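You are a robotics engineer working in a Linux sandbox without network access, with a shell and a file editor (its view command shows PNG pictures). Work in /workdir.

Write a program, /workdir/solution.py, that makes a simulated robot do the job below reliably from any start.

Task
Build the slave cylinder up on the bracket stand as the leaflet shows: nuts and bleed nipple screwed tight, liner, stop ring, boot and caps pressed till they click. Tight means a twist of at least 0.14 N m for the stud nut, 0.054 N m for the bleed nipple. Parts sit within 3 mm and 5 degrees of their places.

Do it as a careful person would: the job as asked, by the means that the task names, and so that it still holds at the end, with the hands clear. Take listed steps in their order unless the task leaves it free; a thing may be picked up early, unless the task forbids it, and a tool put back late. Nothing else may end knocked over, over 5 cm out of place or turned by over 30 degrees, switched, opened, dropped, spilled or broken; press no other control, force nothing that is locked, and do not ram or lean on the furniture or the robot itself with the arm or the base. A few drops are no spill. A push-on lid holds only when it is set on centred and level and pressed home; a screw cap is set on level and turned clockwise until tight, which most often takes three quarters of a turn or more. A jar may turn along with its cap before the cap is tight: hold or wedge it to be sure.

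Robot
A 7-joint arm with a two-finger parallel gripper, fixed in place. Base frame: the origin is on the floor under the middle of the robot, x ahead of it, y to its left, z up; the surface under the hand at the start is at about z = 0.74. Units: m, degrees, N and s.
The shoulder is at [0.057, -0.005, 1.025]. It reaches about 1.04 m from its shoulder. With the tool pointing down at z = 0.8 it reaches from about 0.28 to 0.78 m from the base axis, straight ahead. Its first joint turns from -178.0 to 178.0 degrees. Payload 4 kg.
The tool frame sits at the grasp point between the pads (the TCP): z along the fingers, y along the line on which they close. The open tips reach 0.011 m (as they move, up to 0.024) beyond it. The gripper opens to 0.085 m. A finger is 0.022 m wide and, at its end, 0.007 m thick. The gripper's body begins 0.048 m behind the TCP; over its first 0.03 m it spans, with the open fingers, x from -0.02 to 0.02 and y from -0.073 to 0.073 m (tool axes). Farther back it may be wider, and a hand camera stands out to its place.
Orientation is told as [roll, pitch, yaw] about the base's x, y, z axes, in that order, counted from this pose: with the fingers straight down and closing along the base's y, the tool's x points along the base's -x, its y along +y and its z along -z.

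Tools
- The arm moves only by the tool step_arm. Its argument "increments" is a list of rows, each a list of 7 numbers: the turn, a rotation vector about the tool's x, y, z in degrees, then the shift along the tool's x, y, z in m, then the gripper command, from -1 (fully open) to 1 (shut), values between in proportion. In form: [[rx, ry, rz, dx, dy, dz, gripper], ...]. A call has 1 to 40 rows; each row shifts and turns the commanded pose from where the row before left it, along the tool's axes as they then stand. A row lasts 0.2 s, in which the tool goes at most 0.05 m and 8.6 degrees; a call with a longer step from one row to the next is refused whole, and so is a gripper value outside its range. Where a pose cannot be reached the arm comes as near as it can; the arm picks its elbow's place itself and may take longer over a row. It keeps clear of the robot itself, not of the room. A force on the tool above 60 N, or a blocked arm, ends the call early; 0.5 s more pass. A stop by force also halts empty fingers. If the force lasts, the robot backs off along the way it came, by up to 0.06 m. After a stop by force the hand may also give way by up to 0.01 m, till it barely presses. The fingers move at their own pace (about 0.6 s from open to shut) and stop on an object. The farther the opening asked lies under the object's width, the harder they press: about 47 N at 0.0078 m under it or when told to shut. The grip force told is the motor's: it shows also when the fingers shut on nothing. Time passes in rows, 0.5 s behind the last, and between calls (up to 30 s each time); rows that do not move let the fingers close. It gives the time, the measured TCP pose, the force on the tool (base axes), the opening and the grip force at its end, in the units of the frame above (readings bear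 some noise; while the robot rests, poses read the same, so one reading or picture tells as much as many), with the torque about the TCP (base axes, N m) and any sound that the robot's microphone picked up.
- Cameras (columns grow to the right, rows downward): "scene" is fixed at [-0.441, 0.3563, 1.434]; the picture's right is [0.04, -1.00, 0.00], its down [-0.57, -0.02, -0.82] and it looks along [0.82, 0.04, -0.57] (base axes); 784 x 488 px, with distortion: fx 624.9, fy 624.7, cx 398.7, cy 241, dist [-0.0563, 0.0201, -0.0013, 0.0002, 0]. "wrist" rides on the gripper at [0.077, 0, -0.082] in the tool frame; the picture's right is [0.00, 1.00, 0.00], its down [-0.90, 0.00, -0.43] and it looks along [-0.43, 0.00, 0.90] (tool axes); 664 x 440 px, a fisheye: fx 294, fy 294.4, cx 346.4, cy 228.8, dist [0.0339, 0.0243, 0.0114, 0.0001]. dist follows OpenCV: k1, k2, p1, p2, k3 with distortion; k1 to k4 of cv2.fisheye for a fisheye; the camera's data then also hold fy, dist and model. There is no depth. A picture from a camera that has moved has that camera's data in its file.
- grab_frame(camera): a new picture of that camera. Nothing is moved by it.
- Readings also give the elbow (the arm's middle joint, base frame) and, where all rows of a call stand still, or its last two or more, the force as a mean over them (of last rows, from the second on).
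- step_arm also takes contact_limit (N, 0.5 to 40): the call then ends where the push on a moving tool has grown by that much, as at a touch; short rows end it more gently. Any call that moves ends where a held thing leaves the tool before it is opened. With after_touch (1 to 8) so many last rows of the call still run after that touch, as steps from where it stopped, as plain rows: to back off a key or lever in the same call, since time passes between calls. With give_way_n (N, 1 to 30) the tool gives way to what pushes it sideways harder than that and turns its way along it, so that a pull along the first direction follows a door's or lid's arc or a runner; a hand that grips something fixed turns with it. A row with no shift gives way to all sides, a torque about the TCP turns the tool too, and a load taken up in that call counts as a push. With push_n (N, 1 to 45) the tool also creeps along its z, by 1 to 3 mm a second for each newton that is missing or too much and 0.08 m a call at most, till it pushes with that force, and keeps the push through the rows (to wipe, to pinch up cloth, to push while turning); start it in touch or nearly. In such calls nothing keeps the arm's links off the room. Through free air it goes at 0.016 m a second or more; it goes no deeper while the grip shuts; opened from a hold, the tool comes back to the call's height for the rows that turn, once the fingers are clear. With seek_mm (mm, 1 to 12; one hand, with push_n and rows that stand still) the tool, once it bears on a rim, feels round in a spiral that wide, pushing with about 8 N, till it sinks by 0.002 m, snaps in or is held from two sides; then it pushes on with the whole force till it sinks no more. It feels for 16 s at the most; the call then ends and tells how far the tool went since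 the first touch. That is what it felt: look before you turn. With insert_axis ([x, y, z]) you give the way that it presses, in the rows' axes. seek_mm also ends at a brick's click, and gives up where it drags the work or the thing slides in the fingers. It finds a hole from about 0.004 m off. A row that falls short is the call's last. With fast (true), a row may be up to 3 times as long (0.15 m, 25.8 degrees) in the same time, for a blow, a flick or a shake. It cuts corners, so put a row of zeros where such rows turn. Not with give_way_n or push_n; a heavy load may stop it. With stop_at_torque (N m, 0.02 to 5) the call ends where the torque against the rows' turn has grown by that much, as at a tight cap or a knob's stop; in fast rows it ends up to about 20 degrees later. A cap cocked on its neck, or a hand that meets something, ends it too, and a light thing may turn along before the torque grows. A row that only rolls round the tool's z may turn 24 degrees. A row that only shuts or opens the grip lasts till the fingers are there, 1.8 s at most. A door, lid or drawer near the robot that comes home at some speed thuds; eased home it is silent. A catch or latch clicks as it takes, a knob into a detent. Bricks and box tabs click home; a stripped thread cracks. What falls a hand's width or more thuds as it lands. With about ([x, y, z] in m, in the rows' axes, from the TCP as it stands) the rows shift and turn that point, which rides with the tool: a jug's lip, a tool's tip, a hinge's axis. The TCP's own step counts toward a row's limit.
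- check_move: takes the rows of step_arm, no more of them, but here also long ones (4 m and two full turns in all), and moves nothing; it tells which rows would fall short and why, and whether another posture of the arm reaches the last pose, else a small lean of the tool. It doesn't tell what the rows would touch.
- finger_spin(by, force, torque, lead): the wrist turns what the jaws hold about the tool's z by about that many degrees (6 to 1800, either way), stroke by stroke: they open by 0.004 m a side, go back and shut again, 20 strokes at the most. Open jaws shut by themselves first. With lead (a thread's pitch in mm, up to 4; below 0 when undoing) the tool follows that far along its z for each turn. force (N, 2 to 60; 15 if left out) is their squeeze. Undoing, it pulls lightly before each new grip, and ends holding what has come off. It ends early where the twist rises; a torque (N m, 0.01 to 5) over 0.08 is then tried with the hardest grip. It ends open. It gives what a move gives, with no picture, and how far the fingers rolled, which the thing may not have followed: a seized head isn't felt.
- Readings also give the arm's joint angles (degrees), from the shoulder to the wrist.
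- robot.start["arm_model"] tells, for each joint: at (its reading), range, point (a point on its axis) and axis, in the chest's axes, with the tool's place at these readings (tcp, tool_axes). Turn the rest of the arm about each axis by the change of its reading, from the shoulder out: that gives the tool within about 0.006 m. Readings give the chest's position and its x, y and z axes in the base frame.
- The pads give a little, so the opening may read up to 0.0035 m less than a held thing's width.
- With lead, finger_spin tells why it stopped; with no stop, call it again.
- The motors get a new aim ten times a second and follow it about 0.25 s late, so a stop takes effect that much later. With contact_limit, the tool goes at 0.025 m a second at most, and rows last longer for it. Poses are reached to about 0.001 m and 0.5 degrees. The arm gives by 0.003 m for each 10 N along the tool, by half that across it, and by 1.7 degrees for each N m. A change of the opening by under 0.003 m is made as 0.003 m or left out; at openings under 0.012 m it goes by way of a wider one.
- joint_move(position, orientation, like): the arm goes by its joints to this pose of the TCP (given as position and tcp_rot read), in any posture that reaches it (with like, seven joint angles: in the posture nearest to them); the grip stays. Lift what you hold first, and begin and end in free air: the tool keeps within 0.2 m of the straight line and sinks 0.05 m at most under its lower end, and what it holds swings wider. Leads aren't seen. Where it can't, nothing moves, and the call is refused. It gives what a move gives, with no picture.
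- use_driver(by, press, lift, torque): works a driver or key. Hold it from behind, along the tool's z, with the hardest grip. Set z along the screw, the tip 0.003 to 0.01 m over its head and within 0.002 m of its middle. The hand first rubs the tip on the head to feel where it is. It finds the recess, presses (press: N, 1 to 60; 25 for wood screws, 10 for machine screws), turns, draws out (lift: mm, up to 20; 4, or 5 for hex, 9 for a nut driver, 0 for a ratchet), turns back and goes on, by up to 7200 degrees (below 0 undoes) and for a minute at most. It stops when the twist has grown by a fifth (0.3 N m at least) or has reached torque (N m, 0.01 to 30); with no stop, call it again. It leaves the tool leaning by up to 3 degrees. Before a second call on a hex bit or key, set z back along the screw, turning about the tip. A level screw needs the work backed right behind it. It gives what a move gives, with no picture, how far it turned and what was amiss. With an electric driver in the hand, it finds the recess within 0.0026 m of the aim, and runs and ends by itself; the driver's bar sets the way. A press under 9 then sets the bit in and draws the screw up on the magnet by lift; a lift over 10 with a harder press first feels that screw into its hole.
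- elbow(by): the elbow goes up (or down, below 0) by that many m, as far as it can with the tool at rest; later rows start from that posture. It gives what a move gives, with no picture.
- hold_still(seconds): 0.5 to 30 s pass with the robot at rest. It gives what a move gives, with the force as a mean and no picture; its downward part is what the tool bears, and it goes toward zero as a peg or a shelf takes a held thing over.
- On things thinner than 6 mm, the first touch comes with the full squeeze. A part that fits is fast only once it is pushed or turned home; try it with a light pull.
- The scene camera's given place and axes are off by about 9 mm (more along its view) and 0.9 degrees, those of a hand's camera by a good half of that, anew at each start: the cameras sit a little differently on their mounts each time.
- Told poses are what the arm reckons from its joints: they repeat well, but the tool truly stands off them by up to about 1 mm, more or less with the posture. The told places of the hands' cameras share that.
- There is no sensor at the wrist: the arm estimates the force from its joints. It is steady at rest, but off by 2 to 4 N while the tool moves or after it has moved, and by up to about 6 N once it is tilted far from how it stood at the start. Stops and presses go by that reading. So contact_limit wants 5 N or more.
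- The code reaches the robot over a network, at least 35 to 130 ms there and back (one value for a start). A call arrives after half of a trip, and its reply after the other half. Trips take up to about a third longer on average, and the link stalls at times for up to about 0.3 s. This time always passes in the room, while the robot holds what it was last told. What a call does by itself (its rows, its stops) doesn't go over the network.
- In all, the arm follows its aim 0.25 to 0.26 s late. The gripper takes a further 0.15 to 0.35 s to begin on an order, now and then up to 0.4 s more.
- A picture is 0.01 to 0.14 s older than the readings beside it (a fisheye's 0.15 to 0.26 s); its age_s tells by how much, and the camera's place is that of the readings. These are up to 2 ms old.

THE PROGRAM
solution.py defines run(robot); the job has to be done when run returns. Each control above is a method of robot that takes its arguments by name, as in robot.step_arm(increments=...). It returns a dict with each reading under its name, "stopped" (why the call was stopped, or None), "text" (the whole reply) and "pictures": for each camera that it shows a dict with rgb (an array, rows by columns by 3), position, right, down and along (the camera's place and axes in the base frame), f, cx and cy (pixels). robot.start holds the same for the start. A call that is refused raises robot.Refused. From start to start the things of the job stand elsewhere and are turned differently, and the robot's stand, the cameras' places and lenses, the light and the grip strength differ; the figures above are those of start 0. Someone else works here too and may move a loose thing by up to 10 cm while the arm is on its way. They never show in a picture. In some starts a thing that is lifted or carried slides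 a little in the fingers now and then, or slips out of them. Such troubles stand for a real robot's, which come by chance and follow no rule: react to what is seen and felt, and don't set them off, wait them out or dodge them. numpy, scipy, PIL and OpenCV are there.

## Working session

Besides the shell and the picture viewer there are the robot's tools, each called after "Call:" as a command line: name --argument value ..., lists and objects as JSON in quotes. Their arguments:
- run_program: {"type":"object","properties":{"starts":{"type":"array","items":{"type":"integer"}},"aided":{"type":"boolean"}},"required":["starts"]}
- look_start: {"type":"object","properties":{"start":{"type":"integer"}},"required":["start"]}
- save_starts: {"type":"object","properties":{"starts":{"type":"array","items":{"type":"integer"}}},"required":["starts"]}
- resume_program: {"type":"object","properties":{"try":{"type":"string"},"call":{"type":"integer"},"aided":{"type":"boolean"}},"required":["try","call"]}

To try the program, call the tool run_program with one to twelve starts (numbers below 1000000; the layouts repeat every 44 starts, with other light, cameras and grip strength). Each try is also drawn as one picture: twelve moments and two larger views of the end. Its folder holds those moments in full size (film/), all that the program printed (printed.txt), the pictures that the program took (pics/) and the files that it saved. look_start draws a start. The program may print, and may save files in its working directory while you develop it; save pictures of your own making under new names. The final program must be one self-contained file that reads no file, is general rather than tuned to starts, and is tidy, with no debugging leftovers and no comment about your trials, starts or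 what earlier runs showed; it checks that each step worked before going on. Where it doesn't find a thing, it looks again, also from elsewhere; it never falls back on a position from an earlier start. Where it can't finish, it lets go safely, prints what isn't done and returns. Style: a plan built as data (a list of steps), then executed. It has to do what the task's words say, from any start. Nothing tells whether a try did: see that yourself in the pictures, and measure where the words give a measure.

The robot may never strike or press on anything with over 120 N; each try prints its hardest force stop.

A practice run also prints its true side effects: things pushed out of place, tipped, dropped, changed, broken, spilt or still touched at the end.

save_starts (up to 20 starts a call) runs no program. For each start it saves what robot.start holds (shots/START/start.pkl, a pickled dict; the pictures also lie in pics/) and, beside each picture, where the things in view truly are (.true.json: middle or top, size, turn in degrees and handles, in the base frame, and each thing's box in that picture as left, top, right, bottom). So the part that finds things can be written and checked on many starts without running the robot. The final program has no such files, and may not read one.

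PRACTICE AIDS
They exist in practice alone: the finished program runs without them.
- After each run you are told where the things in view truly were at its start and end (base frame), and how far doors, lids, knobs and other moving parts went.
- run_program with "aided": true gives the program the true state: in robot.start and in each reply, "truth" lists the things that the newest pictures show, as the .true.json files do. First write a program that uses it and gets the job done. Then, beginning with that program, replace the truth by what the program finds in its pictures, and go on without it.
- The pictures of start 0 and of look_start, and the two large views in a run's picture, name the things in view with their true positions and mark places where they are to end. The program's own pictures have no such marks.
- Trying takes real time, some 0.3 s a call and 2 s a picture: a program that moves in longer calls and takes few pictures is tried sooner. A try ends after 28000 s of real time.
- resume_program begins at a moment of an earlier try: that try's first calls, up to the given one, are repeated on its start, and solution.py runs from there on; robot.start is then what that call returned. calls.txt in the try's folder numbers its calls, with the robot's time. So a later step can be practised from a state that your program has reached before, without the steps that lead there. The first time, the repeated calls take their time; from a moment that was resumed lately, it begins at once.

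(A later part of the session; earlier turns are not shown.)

```bash
cd /workdir; wc -l src/*.py; cat src/a_geom.py src/b_arm.py
```

```text
   94 src/a_geom.py
  135 src/b_arm.py
  185 src/c_view.py
   88 src/d_board.py
   83 src/e_shape.py
  114 src/f_room.py
  100 src/g_find.py
   62 src/h_kinds.py
  152 src/i_cell.py
 1013 total
"""Builds the slave cylinder up on its bracket stand, in the order of the leaflet.

Lengths are in mm, angles in degrees, places in the robot's base frame unless said otherwise.
The job board's frame has x along the board to the right, y away from the robot and z up.
"""
import functools
import itertools
import math
from dataclasses import dataclass, field

import cv2
import numpy as np
from scipy.spatial.transform import Rotation

X, Y, Z = np.eye(3)


class Trouble(Exception):
    """A step did not go as it should."""


# ---------------------------------------------------------------- geometry

def vec(*values):
    return np.array(values, float)


def norm(v):
    return np.linalg.norm(v, axis=-1)


def unit(v):
    return v / (norm(v)[..., None] + 1e-12)


def angle(a, b):
    return math.degrees(math.acos(np.clip(unit(a) @ unit(b), -1, 1)))


def wrap(degrees, period=360):
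    return (degrees + period / 2) % period - period / 2


def turn(rotvec):
    """The rotation matrix of a rotation vector in degrees."""
    return cv2.Rodrigues(np.radians(np.asarray(rotvec, float)))[0]


def heading(degrees):
    return vec(math.cos(math.radians(degrees)), math.sin(math.radians(degrees)), 0)


def bearing(v):
    return math.degrees(math.atan2(v[1], v[0]))


def axes(z, x):
    """The rotation with this z axis whose x axis is nearest to x."""
    z = unit(z)
    x = unit(x - z * (x @ z))
    return np.column_stack([x, np.cross(z, x), z])


class Pose:
    """A place t and a rotation R; called on points, it takes them out of its own frame."""

    def __init__(self, t=(0, 0, 0), R=np.eye(3)):
        self.t, self.R = np.array(t, float), R
        self.x, self.y, self.z = R.T

    def __call__(self, points):
        return np.asarray(points, float) @ self.R.T + self.t

    def __mul__(self, other):
        return Pose(self(other.t), self.R @ other.R)

    def __add__(self, shift):
        return Pose(self.t + shift, self.R)

    def local(self, points):
        return (points - self.t) @ self.R

    def inverse(self):
        return Pose(-self.t @ self.R, self.R.T)

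    def nudged(self, step):
        """Shifted by step[:3] and turned about its own origin by step[3:], both in outer axes."""
        return Pose(self.t + step[:3], turn(step[3:]) @ self.R)

    def turned(self, rotvec, about):
        R = turn(rotvec)
        return Pose(about + R @ (self.t - about), R @ self.R)


# ---------------------------------------------------------------- arm and hand

SHOULDER = vec(60, 0, 1024.8)
UPPER_ARM, FOREARM, WRIST_TO_TCP = 420.8, 314.3, 309.5
JOINT_LIMITS = vec(172, 122, 172, 141, 172, 114, 172)
FINGERS_DOWN = np.diag([-1., 1, -1])
WIDE = 85.


def tip_reach(gap):
    """How far the finger tips stand beyond the TCP at this opening."""
    return 57.15 * math.sqrt(1 - (gap / 114.3 - .1028) ** 2) - 33.2


def joint_angles(pose, swivel=0.):
    """The joint angles for a tool pose, the elbow that far from its top place; None out of reach."""
    wrist = pose.t - WRIST_TO_TCP * pose.z - SHOULDER
    span = norm(wrist)
    bend = (span ** 2 - UPPER_ARM ** 2 - FOREARM ** 2) / (2 * UPPER_ARM * FOREARM)
    if not -1 < bend < .95:
        return None
    along = wrist / span
    up = turn(along * swivel) @ unit(Z - along * along[2])
    lift = math.acos((UPPER_ARM ** 2 + span ** 2 - FOREARM ** 2) / (2 * UPPER_ARM * span))
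    upper = along * math.cos(lift) + up * math.sin(lift)
    side = 1 if upper[:2] @ along[:2] > 0 else -1
    q = [bearing(side * upper), side * angle(upper, Z)]
    R = turn(Z * q[0]) @ turn(Y * q[1])
    for link in (wrist - UPPER_ARM * upper, pose.z):
        q += [-bearing(link @ R), angle(link @ R, Z)]
        R = R @ turn(-Z * q[-2]) @ turn(Y * q[-1])
    q = vec(*q, -bearing(-pose.x @ R))
    return q if (abs(q) < JOINT_LIMITS).all() else None


def posture(pose):
    """The joint angles for a pose with the elbow as high as the joints allow, or None."""
    for swivel in (0, 15, -15, 30, -30):
        q = joint_angles(pose, swivel)
        if q is not None:
            return q
    return None


def tool_pose(q):
    """The tool pose at these joint angles."""
    R, t = np.eye(3), SHOULDER
    for roll, bend, length in zip(q[0:6:2] * (1, -1, -1), q[1:6:2], (UPPER_ARM, FOREARM, WRIST_TO_TCP)):
        R = R @ turn(Z * roll) @ turn(Y * bend)
        t = t + length * R[:, 2]
    return Pose(t, R @ turn(Z * (180 - q[6])))


def hand_blocks(gap):
    """The hand at this opening, as convex blocks of 8 corners each, in the tool frame."""
    tip, inner = tip_reach(gap), gap / 2

    def block(front, back):
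        return vec(*[(x, y, z) for z, x0, x1, y0, y1 in (front, back) for x in (x0, x1) for y in (y0, y1)])

    finger = [block((tip, -11, 11, inner, inner + 7), (tip - 38, -11, 11, inner, inner + 7)),
              block((tip - 12, -8, 8, inner + 7, inner + 10), (tip - 38, -8, 8, inner + 7, inner + 14)),
              block((tip - 37, -18, 18, inner + 1, inner + 15), (tip - 52, -19, 19, inner - 4, inner + 32)),
              block((tip - 50, -19, 19, inner - 4, inner + 32), (-72, -20, 20, 8, 66 + inner / 6))]
    return finger + [b * (1, -1, 1) for b in finger] + [
        block((-48, -20, 20, -20, 20), (-78, -20, 20, -40, 40)),
        block((-78, -38, 38, -68, 68), (-140, -42, 42, -45, 45)),
        block((-70, 58, 100, -24, 24), (-125, 30, 115, -24, 24)),
        block((-140, -75, 75, -50, 50), (-360, -55, 55, -55, 55))]


def grip_order(gap):
    return float(np.clip(1 - 2 * gap / WIDE, -1, 1))


class Arm:
    """Moves the robot and keeps its last readings, the pose it was sent to and the opening asked."""

    def __init__(self, robot):
        self.robot = robot
        self.read(robot.start)
        self.aim, self.opening = self.pose, self.gap

    def read(self, reply):
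        self.reply = reply
        R = Rotation.from_euler('xyz', reply['tcp_rot'], degrees=True).as_matrix() @ FINGERS_DOWN
        self.pose = Pose(vec(*reply['position']) * 1000, R)
        self.joints = vec(*reply['joint angles'])
        self.force = vec(*reply['ft_force'])
        self.gap, self.squeeze = reply['finger_gap'] * 1000, reply['grasp_force']
        self.stopped, self.heard = reply['stopped'], reply.get('heard') or ''

    def rows(self, start, goal, opening, step=48., degrees=8.4):
        """The rows of a straight move."""
        spin = Rotation.from_matrix(start.R.T @ goal.R).as_rotvec(degrees=True)
        if norm(spin[:2]) < 1e-3 and norm(goal.t - start.t) < 1:
            degrees = 23.9
        count = max(1, math.ceil(max(norm(goal.t - start.t) / step, norm(spin) / degrees)))
        shift = (goal.t - start.t) / count / 1000
        return [[*(spin / count).tolist(), *(shift @ start.R @ turn(spin * k / count)).tolist(), grip_order(opening)]
                for k in range(count)]

    def move(self, *goals, step=48., still=0, **options):
        """Goes through the goals in turn: a pose is a straight move, a number an opening of the jaws."""
        rows, at = [], self.aim
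        for goal in goals:
            if isinstance(goal, Pose):
                rows += self.rows(at, goal, self.opening, step)
                at = goal
            else:
                self.opening = goal
                rows += self.rows(at, at, goal)
        rows += self.rows(at, at, self.opening) * still
        for first in range(0, len(rows), 40):
            self.read(self.robot.step_arm(increments=rows[first:first + 40], **options))
            if self.stopped:
                at = self.pose
                break
        self.aim = at
        return not self.stopped

    def swing(self, goal):
        """Goes to a pose by the joints, which also puts the elbow back on top."""
        q = posture(goal)
        if q is None:
            raise Trouble('a pose is out of reach')
        rpy = Rotation.from_matrix(goal.R @ FINGERS_DOWN).as_euler('xyz', degrees=True)
        self.read(self.robot.joint_move(position=(goal.t / 1000).tolist(), orientation=rpy.tolist(), like=q.tolist()))
        self.aim = self.pose if self.stopped else goal
        return not self.stopped

    def picture(self):
        return self.robot.grab_frame(camera='wrist')['pictures']['wrist']
```

```bash
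cd /workdir; cat src/c_view.py src/d_board.py
```

```text
# ---------------------------------------------------------------- pictures

class View:
    """A picture of the hand's fisheye camera; mount corrects the camera's told place."""

    def __init__(self, picture, tool, gap, mount):
        self.rgb = np.asarray(picture['rgb'], np.float32)
        self.focal, self.centre = vec(picture['f'], picture['fy']), vec(picture['cx'], picture['cy'])
        self.bend = np.r_[picture['dist'][::-1], 1]
        u, _, vt = np.linalg.svd(vec(picture['right'], picture['down'], picture['along']).T)
        self.told = Pose(vec(*picture['position']) * 1000, u @ vt)
        self.tool, self.gap = tool, gap
        self.board, self.wood = None, 0
        self.remount(mount)

    def remount(self, mount):
        self.pose = self.told * mount
        hand = np.zeros(self.rgb.shape[:2], np.uint8)
        for block in hand_blocks(self.gap)[:-2]:
            cv2.fillConvexPoly(hand, cv2.convexHull(self.project(self.tool(block)).round().astype(np.int32)), 1)
        rows, columns = np.indices(hand.shape)
        hand[np.hypot(columns - self.centre[0], rows - self.centre[1]) > 1.15 * self.focal[0]] = 1
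        hand[[0, -1]] = hand[:, [0, -1]] = 1
        self.free = cv2.dilate(hand, np.ones((5, 5))) == 0

    def project(self, points, pose=None):
        seen = (pose or self.pose).local(points)
        radius = np.hypot(seen[..., 0], seen[..., 1]) + 1e-9
        off_axis = np.minimum(np.arctan2(radius, seen[..., 2]), 1.7)
        scale = off_axis * np.polyval(self.bend, off_axis ** 2) / radius
        return seen[..., :2] * scale[..., None] * self.focal + self.centre

    def ray(self, pixels):
        flat = (pixels - self.centre) / self.focal
        radius = off_axis = norm(flat)
        for _ in range(10):
            off_axis = radius / np.polyval(self.bend, off_axis ** 2)
        seen = np.concatenate([unit(flat) * np.sin(off_axis)[..., None], np.cos(off_axis)[..., None]], -1)
        return seen @ self.pose.R.T

    def on_level(self, pixels, height):
        ray = self.ray(pixels)
        return self.pose.t + ray * ((height - self.pose.t[2]) / np.minimum(ray[..., 2], -.05))[..., None]

    def shows(self, pixels):
        index = np.clip(pixels.round(), 0, vec(*self.free.shape[::-1]) - 1).astype(int)
        return self.free[index[..., 1], index[..., 0]]

    def sees(self, points):
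        """Which of these places are in the picture and hidden neither by the hand nor by the board."""
        seen = self.shows(self.project(points))
        if self.board:
            local, eye = self.board.local(points), self.board.local(self.pose.t)
            x, y, _ = np.moveaxis(local + (eye - local) * (local[..., 2:] / (local[..., 2:] - eye[2])), -1, 0)
            seen &= (local[..., 2] > -1) | (x < BOARD[0]) | (x > BOARD[1]) | (y < BOARD[2]) | (y > BOARD[3])
        return seen

    @property
    def tones(self):
        """Redness, blueness and brightness as logarithms, counted from the colour of the board."""
        red, green, blue = np.log(cv2.GaussianBlur(self.rgb, (0, 0), .8) + 3).transpose(2, 0, 1)
        return np.dstack([red - green, blue - green, green]) - np.float32(self.wood)

    def evidence(self):
        """For eight directions, how strongly each pixel speaks for or against an edge there, in hundredths."""
        smooth = cv2.GaussianBlur(np.sqrt(self.rgb + 12), (0, 0), .7)
        gx, gy = cv2.Sobel(smooth, -1, 1, 0), cv2.Sobel(smooth, -1, 0, 1)
        xx, yy, xy = (cv2.GaussianBlur((a * b).sum(2), (0, 0), .6) for a, b in ((gx, gx), (gy, gy), (gx, gy)))
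        across, strength = np.arctan2(2 * xy, xx - yy) / 2, np.sqrt(np.hypot(xx - yy, 2 * xy))
        pixels, step = np.dstack(np.indices(xx.shape)[::-1]), np.dstack([np.cos(across), np.sin(across)])
        crest = strength >= np.maximum(self.sample(pixels + step, strength), self.sample(pixels - step, strength))
        value = crest * np.clip(np.log(strength / np.median(strength[self.free]) / 1.4 + 1e-6), 0, 1.7)
        maps = (value * (abs(wrap(np.degrees(across) - 22.5 * k, 180)) < 22) for k in range(8))
        cross = cv2.getStructuringElement(cv2.MORPH_CROSS, (3, 3))
        return np.array([np.maximum(100 * m, 85 * cv2.dilate(m, cross)) - 50 for m in maps], np.int8)

    def support(self, points, tangents, shifts=np.zeros((1, 3))):
        """The summed evidence for these edges after each of the shifts, and the number of edge points in sight."""
        seen = self.sees(points)
        if not seen.any():
            return np.zeros(len(shifts)), 0
        points, tangents = points[seen], tangents[seen]
        pixels, middle = self.project(points), points.mean(0)
        along = self.project(points + .1 * tangents) - pixels
        direction = np.round(np.arctan2(along[:, 0], -along[:, 1]) * 8 / np.pi).astype(int) % 8
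        moved = (pixels + (self.project(middle + shifts) - self.project(middle))[:, None]).round().astype(int)
        _, height, width = self.evidence.shape
        values = self.evidence.take((direction * height + moved[..., 1]) * width + moved[..., 0], mode='clip')
        return values.sum(1) / 100, len(points)

    def sample(self, pixels, image=None):
        """The picture's values at a two-dimensional array of pixel places."""
        image = self.rgb if image is None else image
        return cv2.remap(image, pixels.astype(np.float32), None, cv2.INTER_CUBIC, borderMode=cv2.BORDER_REPLICATE)

    def across(self, points, tangents, reach):
        """Colour profiles across model edges, in half pixels out to reach on both sides."""
        pixels = self.project(points)
        along = unit(self.project(points + .1 * tangents) - pixels)
        normals = along[:, ::-1] * (1, -1)
        line = pixels[:, None] + normals[:, None] * np.arange(-reach, reach + .1, .5)[:, None]
        return pixels, normals, sum(self.sample(line + k * along[:, None]) for k in (-1, 0, 1)) / 3

    def edges(self, points, tangents, reach):
        """Finds the picture's edges near model edge points: which were found, where, and their normals."""
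        pixels, normals, profiles = self.across(points, tangents, reach + 1)
        slope = norm(profiles[:, 2:] - profiles[:, :-2])
        offsets = np.arange(-reach - .5, reach + .6, .5)
        best = (slope * np.exp(-.5 * (offsets / reach) ** 2))[:, 1:-1].argmax(1) + 1
        before, peak, after = (slope[np.arange(len(best)), best + k] for k in (-1, 0, 1))
        offset = offsets[best] + .25 * (before - after) / np.minimum(before - 2 * peak + after, -1e-6)
        found = (peak >= before) & (peak >= after) & (peak > 4) & self.sees(points)
        return found, (pixels + normals * offset[:, None])[found], normals[found]


def circle(centre, radius, count=40):
    """Points and tangents of a level circle."""
    a = np.arange(count) * 2 * np.pi / count
    return centre + radius * np.c_[np.cos(a), np.sin(a), 0 * a], np.c_[-np.sin(a), np.cos(a), 0 * a]


def line(start, end, count):
    share = (np.arange(count)[:, None] + .5) / count
    return start + share * (end - start), np.tile(unit(end - start), (count, 1))


def joined(edges):
    return tuple(np.vstack(column) for column in zip(*edges))


def slab_edges(x0, x1, y0, y1, top, foot, eye, count):
    """The outline of a flat box: the foot of the sides that face the eye, the top of the others."""
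    corners = vec((x0, y0, 0), (x1, y0, 0), (x1, y1, 0), (x0, y1, 0))
    facing = (eye[1] < y0, eye[0] > x1, eye[1] > y1, eye[0] < x0)
    return [line(corners[k] + Z * level, corners[(k + 1) % 4] + Z * level, count // (1 + k % 2))
            for k, level in enumerate(np.where(facing, foot, top))]


def solve(residuals, size, scale, spread):
    """One robust Gauss-Newton step; spread is how far each unknown may be expected to move."""
    base = residuals(np.zeros(size))
    slopes = np.array([(residuals(.01 * e) - base) / .01 for e in np.eye(size)]).T
    step = np.zeros(size)
    for _ in range(10):
        weights = 1 / (1 + ((base + slopes @ step) / scale) ** 2)
        step = -np.linalg.solve(slopes.T @ (slopes * weights[:, None]) + np.diag(1 / spread ** 2),
                                slopes.T @ (weights * base))
    return step


def fit_pose(views, outline, pose, freedom, reaches=(4, 2, 2)):
    """Moves a pose along the rows of freedom(pose) till outline(eye), in its frame, lies on the pictures' edges."""
    for reach in reaches:
        ways, matches = freedom(pose), []
        for view in views:
            points, tangents = outline(pose.local(view.pose.t))
            found, pixels, normals = view.edges(pose(points), tangents @ pose.R.T, reach)
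            matches.append((view, points[found], pixels, normals))

        def residuals(step):
            moved = pose.nudged(step @ ways)
            return np.concatenate([((v.project(moved(p)) - px) * n).sum(1) for v, p, px, n in matches])

        pose = pose.nudged(solve(residuals, len(ways), reach / 5, np.full(len(ways), 3.)) @ ways)
    return pose


def match(views, outline, pose):
    """The share of the outline in view that has an edge of the pictures within a pixel."""
    hits = total = 0
    for view in views:
        points, tangents = outline(pose.local(view.pose.t))
        pixels = view.project(pose(points))
        found, edge, _ = view.edges(pose(points), tangents @ pose.R.T, 3)
        hits += (norm(edge - pixels[found]) < .9).sum()
        total += view.shows(pixels).sum()
    return hits / max(total, 15)


def moves(*which):
    """A freedom of so many of: shifts along x, y, z (0, 1, 2) and turns about them (3, 4, 5)."""
    return lambda pose: np.eye(6)[list(which)]


# ---------------------------------------------------------------- board and stand

BOARD_LEVEL, BOARD_THICKNESS = 752., 12.
BOARD = (-369.8, 429., -225., 94.3)
STAND_BASE, STAND_BASE_TOP, BRACKET_TOP = (-99.1, 158.8, -70.8, 63.9), 10.8, 68.2
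BIG_BORE, SMALL_BORE = vec(-25.4, -3.4, BRACKET_TOP), vec(85.6, -3.4, BRACKET_TOP)
STUDS, STUD_TOP = (42., -38.), 90.


def board_edges(eye):
    return joined(slab_edges(*BOARD, 0, 0, eye, 70))


def base_edges(eye):
    return joined(slab_edges(*STAND_BASE, STAND_BASE_TOP, 0, eye, 36))


def stand_edges(eye):
    return joined([base_edges(eye), circle(BIG_BORE, 40.55, 48), circle(BIG_BORE, 50.4, 48),
                   circle(SMALL_BORE, 19.4, 48)])


def grid(box, pixel):
    x, y = np.meshgrid(np.arange(box[0], box[1], pixel), np.arange(box[2], box[3], pixel))
    return np.dstack([x, y, 0. * x])


def plan_view(view, image, places):
    """An image of the view, read at a grid of places; 0 where they are hidden."""
    pixels = view.project(places)
    shown = view.shows(pixels)
    return (view.sample(pixels, image).T * shown.T).T, shown


def locate_stand(view):
    """The rough pose of the stand from its blue base, and the share of that base which shows blue."""
    red, green, blue = cv2.GaussianBlur(view.rgb, (0, 0), 1).transpose(2, 0, 1) + 4
    is_blue = ((blue > 1.28 * red) & (blue > 1.08 * green)).astype(np.float32)
    x0, x1, y0, y1 = STAND_BASE
    size, best = (round((x1 - x0) / 3), round((y1 - y0) / 3)), (-1, None)
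    for yaw in range(0, 180, 3):
        frame = Pose((*view.pose.t[:2], BOARD_LEVEL + STAND_BASE_TOP), turn(Z * yaw))
        seen, _ = plan_view(view, is_blue, frame(grid((-600, 600, -600, 600), 3)))
        inside, around = (cv2.boxFilter(seen, -1, (size[0] + k, size[1] + k), normalize=False) for k in (0, 12))
        score = inside / (size[0] * size[1]) - (around - inside) / (12 * (size[0] + size[1] + 12))
        row, column = np.unravel_index(score.argmax(), score.shape)
        if score.max() > best[0]:
            best = score.max(), Pose(frame((3 * column - 600, 3 * row - 600, -STAND_BASE_TOP)), frame.R)
    share, middle = best
    if middle.y[:2] @ middle.t[:2] < 0:
        middle = middle * Pose(R=turn(Z * 180))
    return middle * Pose((-(x0 + x1) / 2, -(y0 + y1) / 2, 0)), share


def wood_colour(views, board):
    readings = [plan_view(view, view.tones + view.wood, board(grid(BOARD, 8))) for view in views]
    return np.median(np.vstack([tones[shown] for tones, shown in readings]), 0)


def calibrate(views, mount, board, stand):
    """Fits the camera's mount together with the poses of board and stand to the edges in all views."""
    def varied(step):
        flat = vec(0, 0, step[12], 0, 0, 0)
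        return (mount * Pose(step[:3], turn(step[3:6] / 4)),
                board.nudged(flat + vec(*step[6:8], 0, 0, 0, step[8] / 4)),
                stand.nudged(flat + vec(*step[9:11], 0, 0, 0, step[11] / 4)))

    for reach in (9, 6, 4, 3, 2, 2):
        matches = []
        for (number, view), (body, outline) in itertools.product(enumerate(views), ((1, board_edges), (2, stand_edges))):
            pose = (mount, board, stand)[body]
            points, tangents = outline(pose.local(view.pose.t))
            found, pixels, normals = view.edges(pose(points), tangents @ pose.R.T, reach)
            matches.append((number, body, points[found], pixels, normals))

        def residuals(step):
            poses = varied(step)
            eyes = [view.told * poses[0] + slip for view, slip in zip(views, step[13:].reshape(-1, 3))]
            return np.concatenate([((views[k].project(poses[body](p), eyes[k]) - px) * n).sum(1)
                                   for k, body, p, px, n in matches])

        spread = np.r_[np.full(12, 10.), 1, np.full(3 * len(views), .15)]
        mount, board, stand = varied(solve(residuals, len(spread), reach / 6, spread))
        for view in views:
            view.remount(mount)
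    return mount, board, stand
```

```bash
cd /workdir; cat src/e_shape.py src/f_room.py src/g_find.py
```

```text
# ---------------------------------------------------------------- shapes of the parts

def polygon(corners, spacing=2.):
    corners = vec(*corners)
    return joined([line(a, b, max(1, round(norm(b - a) / spacing))) for a, b in zip(corners, np.roll(corners, -1, 0))])


def hexagon(width, foot, top):
    """The edges of a hexagonal prism with flats toward y."""
    corners = [heading(a) * width / math.sqrt(3) for a in range(0, 360, 60)]
    return joined([polygon(corners + Z * level) for level in (foot, top)]
                  + [line(c + Z * foot, c + Z * top, round((top - foot) / 2)) for c in corners])


def flange(level, middle, ends):
    """The outline of the two-bolt flange with its holes; middle and ends are the radii of its curves."""
    rounds = [circle(Z * level, middle, 90)[0]] + [circle(vec(x, 0, level), ends, 30)[0] for x in STUDS]
    hull = cv2.convexHull(np.vstack(rounds)[:, :2].astype(np.float32))[:, 0]
    return joined([polygon([(x, y, level) for x, y in hull])] + [circle(vec(x, 0, level), 4.6, 14) for x in STUDS])


def helix(radius, heights):
    """A wire that rises by the given heights, a turn to each."""
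    turns = np.arange(0, len(heights) - 1, 1 / 30)
    a = 2 * np.pi * turns
    points = np.c_[radius * np.cos(a), radius * np.sin(a), np.interp(turns, range(len(heights)), heights)]
    return points, unit(np.gradient(points, axis=0))


class Shape:
    """A body whose section (radius, height above its foot) is turned about z, with further edge lines.

    Its frame lies on the axis at half its height. Core is a stretch (radius, from, to) that hides
    what is behind it without showing edges; wire is the radius of the lines, where they are wires.
    """

    def __init__(self, height, section=(), lines=None, core=None, wire=0.):
        self.height, self.wire = height, wire
        middle = vec(0, height / 2)
        self.lines = (lines[0] - Z * height / 2, lines[1]) if lines else (np.zeros((0, 3)),) * 2
        corners = vec(*section).reshape(-1, 2) - middle
        self.radius = max([*corners[:, 0], *norm(self.lines[0][:, :2])]) + wire
        solid = np.zeros((round(height * 4) + 9, round(self.radius * 4) + 9), np.uint8)
        for outline in [corners] * bool(section) + ([vec((0, core[1]), core[:2], core[::2], (0, core[2])) - middle] if core else []):
            cv2.fillPoly(solid, [(4 * (outline + middle + (0, 1))).round().astype(np.int32)], 1)
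        self.solid = cv2.erode(solid, np.ones((3, 3))) > 0
        along = unit(np.roll(corners, -1, 0) - corners)
        normals = along[:, ::-1] * (1, -1)
        rims, sides = [np.zeros((0, 7))], [np.zeros((0, 4))]
        for k, (corner, following) in enumerate(zip(corners, np.roll(corners, -1, 0))):
            if corner[0] > 0:
                count = max(14, round(corner[0] * 3))
                rims.append([(*corner, a, *normals[k - 1], *normals[k]) for a in np.arange(count) * 2 * np.pi / count])
            count = round(abs(following[1] - corner[1]) / 1.8)
            if normals[k, 0] > 0 and count:
                sides.append([(*point, *normals[k]) for point in line(corner, following, count)[0]])
        self.rims, self.sides = np.vstack(rims).T, np.vstack(sides).T
        r, h, a = self.rims[:3]
        self.hull = np.vstack([np.c_[r * np.cos(a), r * np.sin(a), h], self.lines[0] * (1 + wire / self.radius)])

    def outline(self, eye):
        """The points and tangents of the edges that show from eye."""
        distance, toward = norm(eye[:2]) + 1e-6, math.atan2(eye[1], eye[0])
        r, h, a, r1, h1, r2, h2 = self.rims
        out, up = distance * np.cos(a - toward) - r, eye[2] - h
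        first, second = r1 * out + h1 * up > 0, r2 * out + h2 * up > 0
        shown = (first != second) | (first & (r1 * r2 + h1 * h2 < .75))
        r, h, a = r[shown], h[shown], a[shown]
        edges = [(np.c_[r * np.cos(a), r * np.sin(a), h], np.c_[-np.sin(a), np.cos(a), 0 * a])]
        r, h, out, up = self.sides
        cosine = (r - up * (eye[2] - h) / out) / distance
        r, h, out, up, cosine = (column[abs(cosine) < 1] for column in (r, h, out, up, cosine))
        for a in (toward + np.arccos(cosine), toward - np.arccos(cosine)):
            edges.append((np.c_[r * np.cos(a), r * np.sin(a), h], np.c_[-up * np.cos(a), -up * np.sin(a), out]))
        points, tangents = self.lines
        aside = self.wire * unit(np.cross(tangents, eye - points))
        edges += [(points + aside, tangents), (points - aside, tangents)][:1 + bool(self.wire)]
        points, tangents = joined(edges)
        way = points[:, None] + unit(eye - points)[:, None] * np.geomspace(.8, 1.5 * self.radius + self.height / 2, 14)[:, None]
        rows = np.clip(4 * way[..., 2] + 2 * self.height + 4.5, 0, len(self.solid) - 1).astype(int)
        columns = np.minimum(4 * norm(way[..., :2]) + .5, self.solid.shape[1] - 1).astype(int)
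        shown = ~self.solid[rows, columns].any(1)
        return points[shown], tangents[shown]
# ---------------------------------------------------------------- room for the hand

def prism(frame, x, y, top, radius=0., half_x=0., half_y=0., slope=0.):
    """An upright obstacle with a rounded box for its plan; with slope, its top rises from the table along y."""
    return (*frame((x, y, top)), *unit(frame.x[:2]), radius, half_x, half_y, slope)


def slab(frame, x0, x1, y0, y1, top):
    return prism(frame, (x0 + x1) / 2, (y0 + y1) / 2, top, 0, (x1 - x0) / 2, (y1 - y0) / 2)


def distances(points, prisms):
    """How far each point lies beside and above each prism."""
    x, y, top, cos, sin, radius, half_x, half_y, slope = np.asarray(prisms, np.float32).T[:, :, None]
    px, py, pz = np.asarray(points, np.float32).reshape(-1, 3).T
    along, across = (px - x) * cos + (py - y) * sin, (py - y) * cos - (px - x) * sin
    a, b = abs(along) - half_x, abs(across) - half_y
    beside = np.hypot(np.maximum(a, 0), np.maximum(b, 0)) + np.minimum(np.maximum(a, b), 0) - radius
    above = pz - top
    if slope.any():
        on_slope = (pz - BOARD_LEVEL + BOARD_THICKNESS - slope * (across + half_y)) / np.hypot(1, slope)
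        above = np.where(slope > 0, np.maximum(above, on_slope), above)
    return beside, above


@functools.lru_cache(60)
def hand_balls(gap):
    """Points on the hand's faces, and the margin that each needs for the spaces between them."""
    points, margins = [], []
    for number, block in enumerate(hand_blocks(gap)):
        spacing, margin = (3.5, 0) if number in (0, 1, 4, 5) else (7, 1) if number < 9 else (14, 6)
        cube = block.reshape(2, 2, 2, 3)
        counts = [math.ceil(norm(np.diff(cube, axis=k)).max() / spacing) + 1 for k in range(3)]
        shares = np.stack(np.meshgrid(*(np.linspace(0, 1, n) for n in counts)), -1).reshape(-1, 3)
        shares = shares[((shares == 0) | (shares == 1)).any(1)]
        points.append(np.einsum('na,nb,nc,abcd->nd', *(np.c_[1 - s, s] for s in shares.T), cube))
        margins.append(np.full(len(shares), margin))
    return np.vstack(points), np.concatenate(margins)


def clearance(tool, gap, prisms, load=None, enough=25.):
    """The least distance of the hand from the prisms; load is a held thing's (points in the tool frame, radius)."""
    points, margins = hand_balls(round(gap))
    if load:
        points, margins = np.vstack([points, load[0]]), np.r_[margins, np.full(len(load[0]), load[1])]
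    points, least = tool(points), enough
    tops = np.array([p[2] for p in prisms])
    for low, high in ((-np.inf, 20), (20, 125), (125, np.inf)):
        near = points[:, 2] - margins < BOARD_LEVEL + high + least
        if near.any():
            middle = points[near].mean(0)
            reach = norm(points[near] - middle).max() + margins.max() + least
            group = np.asarray(prisms)[(tops > BOARD_LEVEL + low) & (tops <= BOARD_LEVEL + high)
                                       & (distances(middle, prisms)[0][:, 0] < reach)]
            if len(group):
                least = min(least, (np.maximum(*distances(points[near], group)) - margins[near]).min())
    return least


def between(start, end, share):
    spin = Rotation.from_matrix(end.R @ start.R.T).as_rotvec(degrees=True)
    return start.nudged(share * np.r_[end.t - start.t, spin])


def raised(pose, height):
    """The pose lifted to at least this height, and drawn toward or away from the shoulder to stay in reach."""
    lifted = pose + Z * max(0, height - pose.t[2])
    outward = unit((pose.t - WRIST_TO_TCP * pose.z - SHOULDER) * (1, 1, 0))
    for shift in (0, -15, 15, -30, 30, -50, 50, -75, 75, -110, 110):
        if posture(lifted + outward * shift) is not None:
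            return lifted + outward * shift
    return None


def board_prisms(board):
    """The bench, the wall beside it, the board and the holders on it, and the spanner."""
    return [slab(board, -900, 900, -900, 900, -BOARD_THICKNESS), slab(board, 660, 900, -900, 900, 900),
            slab(board, *BOARD, 0),
            *(prism(board, x, 35, 7.7, 0, 4.5, 29) for x in (-333, -277)),
            *(prism(board, x, y, 7.7, 6) for x in (-315, -265) for y in (-65, -120)),
            prism(board, -185, -80, 25, 24), prism(board, -240, -180, 25, 18), prism(board, -240, -180, 121, 10, 35),
            prism(board, 219, -110, 10, 11), prism(board, 219, 43, 12, 7.5), prism(board, 355, 45, 15, 11)]


def stand_prisms(stand):
    """The stand with its bracket, bolt heads and studs."""
    return [slab(stand, *STAND_BASE, STAND_BASE_TOP), prism(stand, *BIG_BORE, 51),
            prism(stand, 52, -3, BRACKET_TOP, 54, 39), prism(stand, -77, 20, 74, 14), prism(stand, -2, 50, 74, 14),
            *(prism(stand, SMALL_BORE[0] + x, SMALL_BORE[1], STUD_TOP, 4) for x in STUDS)]


def locate_leaflet(views, board):
    """The prism of the leaflet, which leans back from a foot line behind the board."""
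    box, pixel = (-560, 620, 90, 300), 3
    table, white, shown = board(grid(box, pixel) - Z * BOARD_THICKNESS), 0, 0
    for view in views:
        colours, seen = plan_view(view, view.tones, table)
        white, shown = white + seen * ((colours[..., 1] > .15) & (colours[..., 1] + colours[..., 2] > .1)), shown + seen
    sheet = cv2.morphologyEx((white > .6 * shown).astype(np.uint8), cv2.MORPH_CLOSE, np.ones((5, 9)))
    count, labels, stats, _ = cv2.connectedComponentsWithStats(sheet)
    if count < 2:
        return slab(board, -560, 620, 300, 500, 240)
    sheet = labels == 1 + stats[1:, cv2.CC_STAT_AREA].argmax()
    columns = np.flatnonzero(sheet.any(0))
    front = np.c_[columns, sheet.argmax(0)[columns]] * pixel + box[::2]
    best = None
    for yaw in np.arange(-30, 30.1, .5):
        along, across = (front @ turn(Z * yaw)[:2, :2]).T
        foot = np.percentile(across, 5)
        on_line = abs(across - foot) < 4
        if best is None or on_line.sum() > best[0]:
            best = on_line.sum(), yaw, foot, along[across < foot + 25]
    _, yaw, foot, along = best
    return prism(board * Pose(R=turn(Z * yaw)), (along.min() + along.max()) / 2, foot + 97, 240, 0, np.ptp(along) / 2 + 12, 100, 1.5)
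# ---------------------------------------------------------------- finding the parts

@dataclass
class Sighting:
    """A part's pose as fitted to pictures: score sums the evidence, quality is its mean, lead is over other attitudes."""
    pose: Pose
    attitude: str
    score: float = 0.
    quality: float = 0.
    lead: float = 0.


FREEDOM = {'standing': moves(0, 1, 5), 'lying': lambda pose: np.vstack([moves(0, 1, 5)(pose), [0, 0, 0, *pose.z]]),
           'leaning': moves(0, 1, 2, 3, 4, 5)}


def rate(shape, views, pose, shifts=np.zeros((1, 3))):
    """The evidence of the views for the shape at this pose after each shift, and the edge points in sight."""
    score = count = 0
    for view in views:
        points, tangents = shape.outline(pose.local(view.pose.t))
        evidence, seen = view.support(pose(points), tangents @ pose.R.T, shifts)
        score, count = score + evidence, count + seen
    return score, count


def colour_peaks(kind, views, board, count):
    """The places where the views show most of a patch of the part's colour and size."""
    box, pixel = (-480, 560, -280, 190), 2.5
    places = grid(box, pixel)
    x, y = places[..., 0], places[..., 1]
    places[..., 2] = kind.patch[2] - BOARD_THICKNESS * ((x < BOARD[0]) | (x > BOARD[1]) | (y < BOARD[2]) | (y > BOARD[3]))
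    places, like, weight = board(places), 0, .3
    tone = vec(*kind.tone[:2]) * (1, .45)
    for view in views:
        tones, shown = plan_view(view, view.tones, places)
        shown = shown * np.minimum(1, (300 / norm(places - view.pose.t)) ** 4)
        off = norm(tones[..., :2] * (1, .45) - tone) / norm(tone)
        like = like + shown * np.exp(-3 * off ** 2) * (tones[..., 2] > kind.tone[2]) * (tones[..., 2] < kind.tone[3])
        weight = weight + shown
    inner, outer, _ = kind.patch
    radius = norm(grid((-outer - 10, outer + 11, -outer - 10, outer + 11), pixel))
    patch, rest = (radius >= inner) & (radius <= outer), (radius < inner - 4) | ((radius > outer + 4) & (radius < outer + 10))
    response = cv2.filter2D(like / weight, -1, patch / patch.sum() - rest / rest.sum())
    peaks = []
    for _ in range(count):
        peak = places[np.unravel_index(response.argmax(), response.shape)]
        if response.max() > .05:
            peaks.append(peak)
        response[norm(places - peak) < 10 + outer / 2] = 0
    return peaks


def attitudes(kind, place, board, supports):
    """The ways in which a part may rest near this place: (attitude, pose)."""
    shape = kind.shape
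    beside, above = (column[:, 0] for column in distances(place * (1, 1, 0), supports))
    near = beside < shape.radius + 8
    covered = max(-above[beside < -shape.radius - 8])
    levels = {round(level, 1) for level in -above[near] if covered - .1 < level < BOARD_LEVEL + BRACKET_TOP + 1}
    ends = (0, 180) if kind.ends else (0,)
    ways = [('standing', level, tilt, X) for level in levels for tilt in ends]
    if kind.rolls:
        ways += [('lying', level, 90, heading(a)) for level in levels for a in range(0, 180 * len(ends), 15)]
    u, v, _ = board.local(place)
    edges = ((BOARD[0] - u, -board.x), (u - BOARD[1], board.x), (BOARD[2] - v, -board.y), (v - BOARD[3], board.y))
    for beyond, outward in edges:
        if -8 < beyond < shape.radius + 8 and kind.leans:
            ways += [('leaning', BOARD_LEVEL - BOARD_THICKNESS, tilt - end, outward) for tilt in kind.leans for end in ends]
    for attitude, level, tilt, toward in ways:
        tipped = turn(np.cross(Z, toward) * tilt) @ axes(Z, toward)
        height = level - (shape.hull @ tipped[2]).min()
        for spin in kind.spins if attitude != 'lying' or shape.wire else (90,):
            yield attitude, Pose((*place[:2], height), tipped @ turn(Z * spin))


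def refine(shape, views, attitude, pose):
    pose = fit_pose(views, shape.outline, pose, FREEDOM[attitude], (3, 2, 2))
    score, count = rate(shape, views, pose)
    return Sighting(pose, attitude, score[0], score[0] / max(count, 25))


def examine(kind, views, place, reach, board, supports):
    """The best of all ways in which the part may rest within reach of this place."""
    pixel = min(norm(view.pose.t - place) for view in views) / 200
    shifts, trials = grid((-reach, reach + .1, -reach, reach + .1), pixel).reshape(-1, 3), []
    for attitude, pose in attitudes(kind, place, board, supports):
        scores, _ = rate(kind.shape, views, pose, shifts)
        trials.append((scores.max(), attitude, pose + shifts[scores.argmax()]))
    trials.sort(key=lambda trial: -trial[0])

    def alike(first, second):
        apart = angle(first.z, second.z)
        return (apart if kind.ends else min(apart, 180 - apart)) < 35

    others = [trial for trial in trials if not alike(trial[2], trials[0][2])]
    fits = [refine(kind.shape, views, attitude, pose) for _, attitude, pose in trials[:5] + others[:3]]
    best = max(fits, key=lambda fit: fit.score - (3 + .08 * abs(fit.score)) * (fit.attitude == 'leaning'))
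    best.lead = best.score - max([fit.score for fit in fits if not alike(fit.pose, best.pose)], default=-99)
    return best
```

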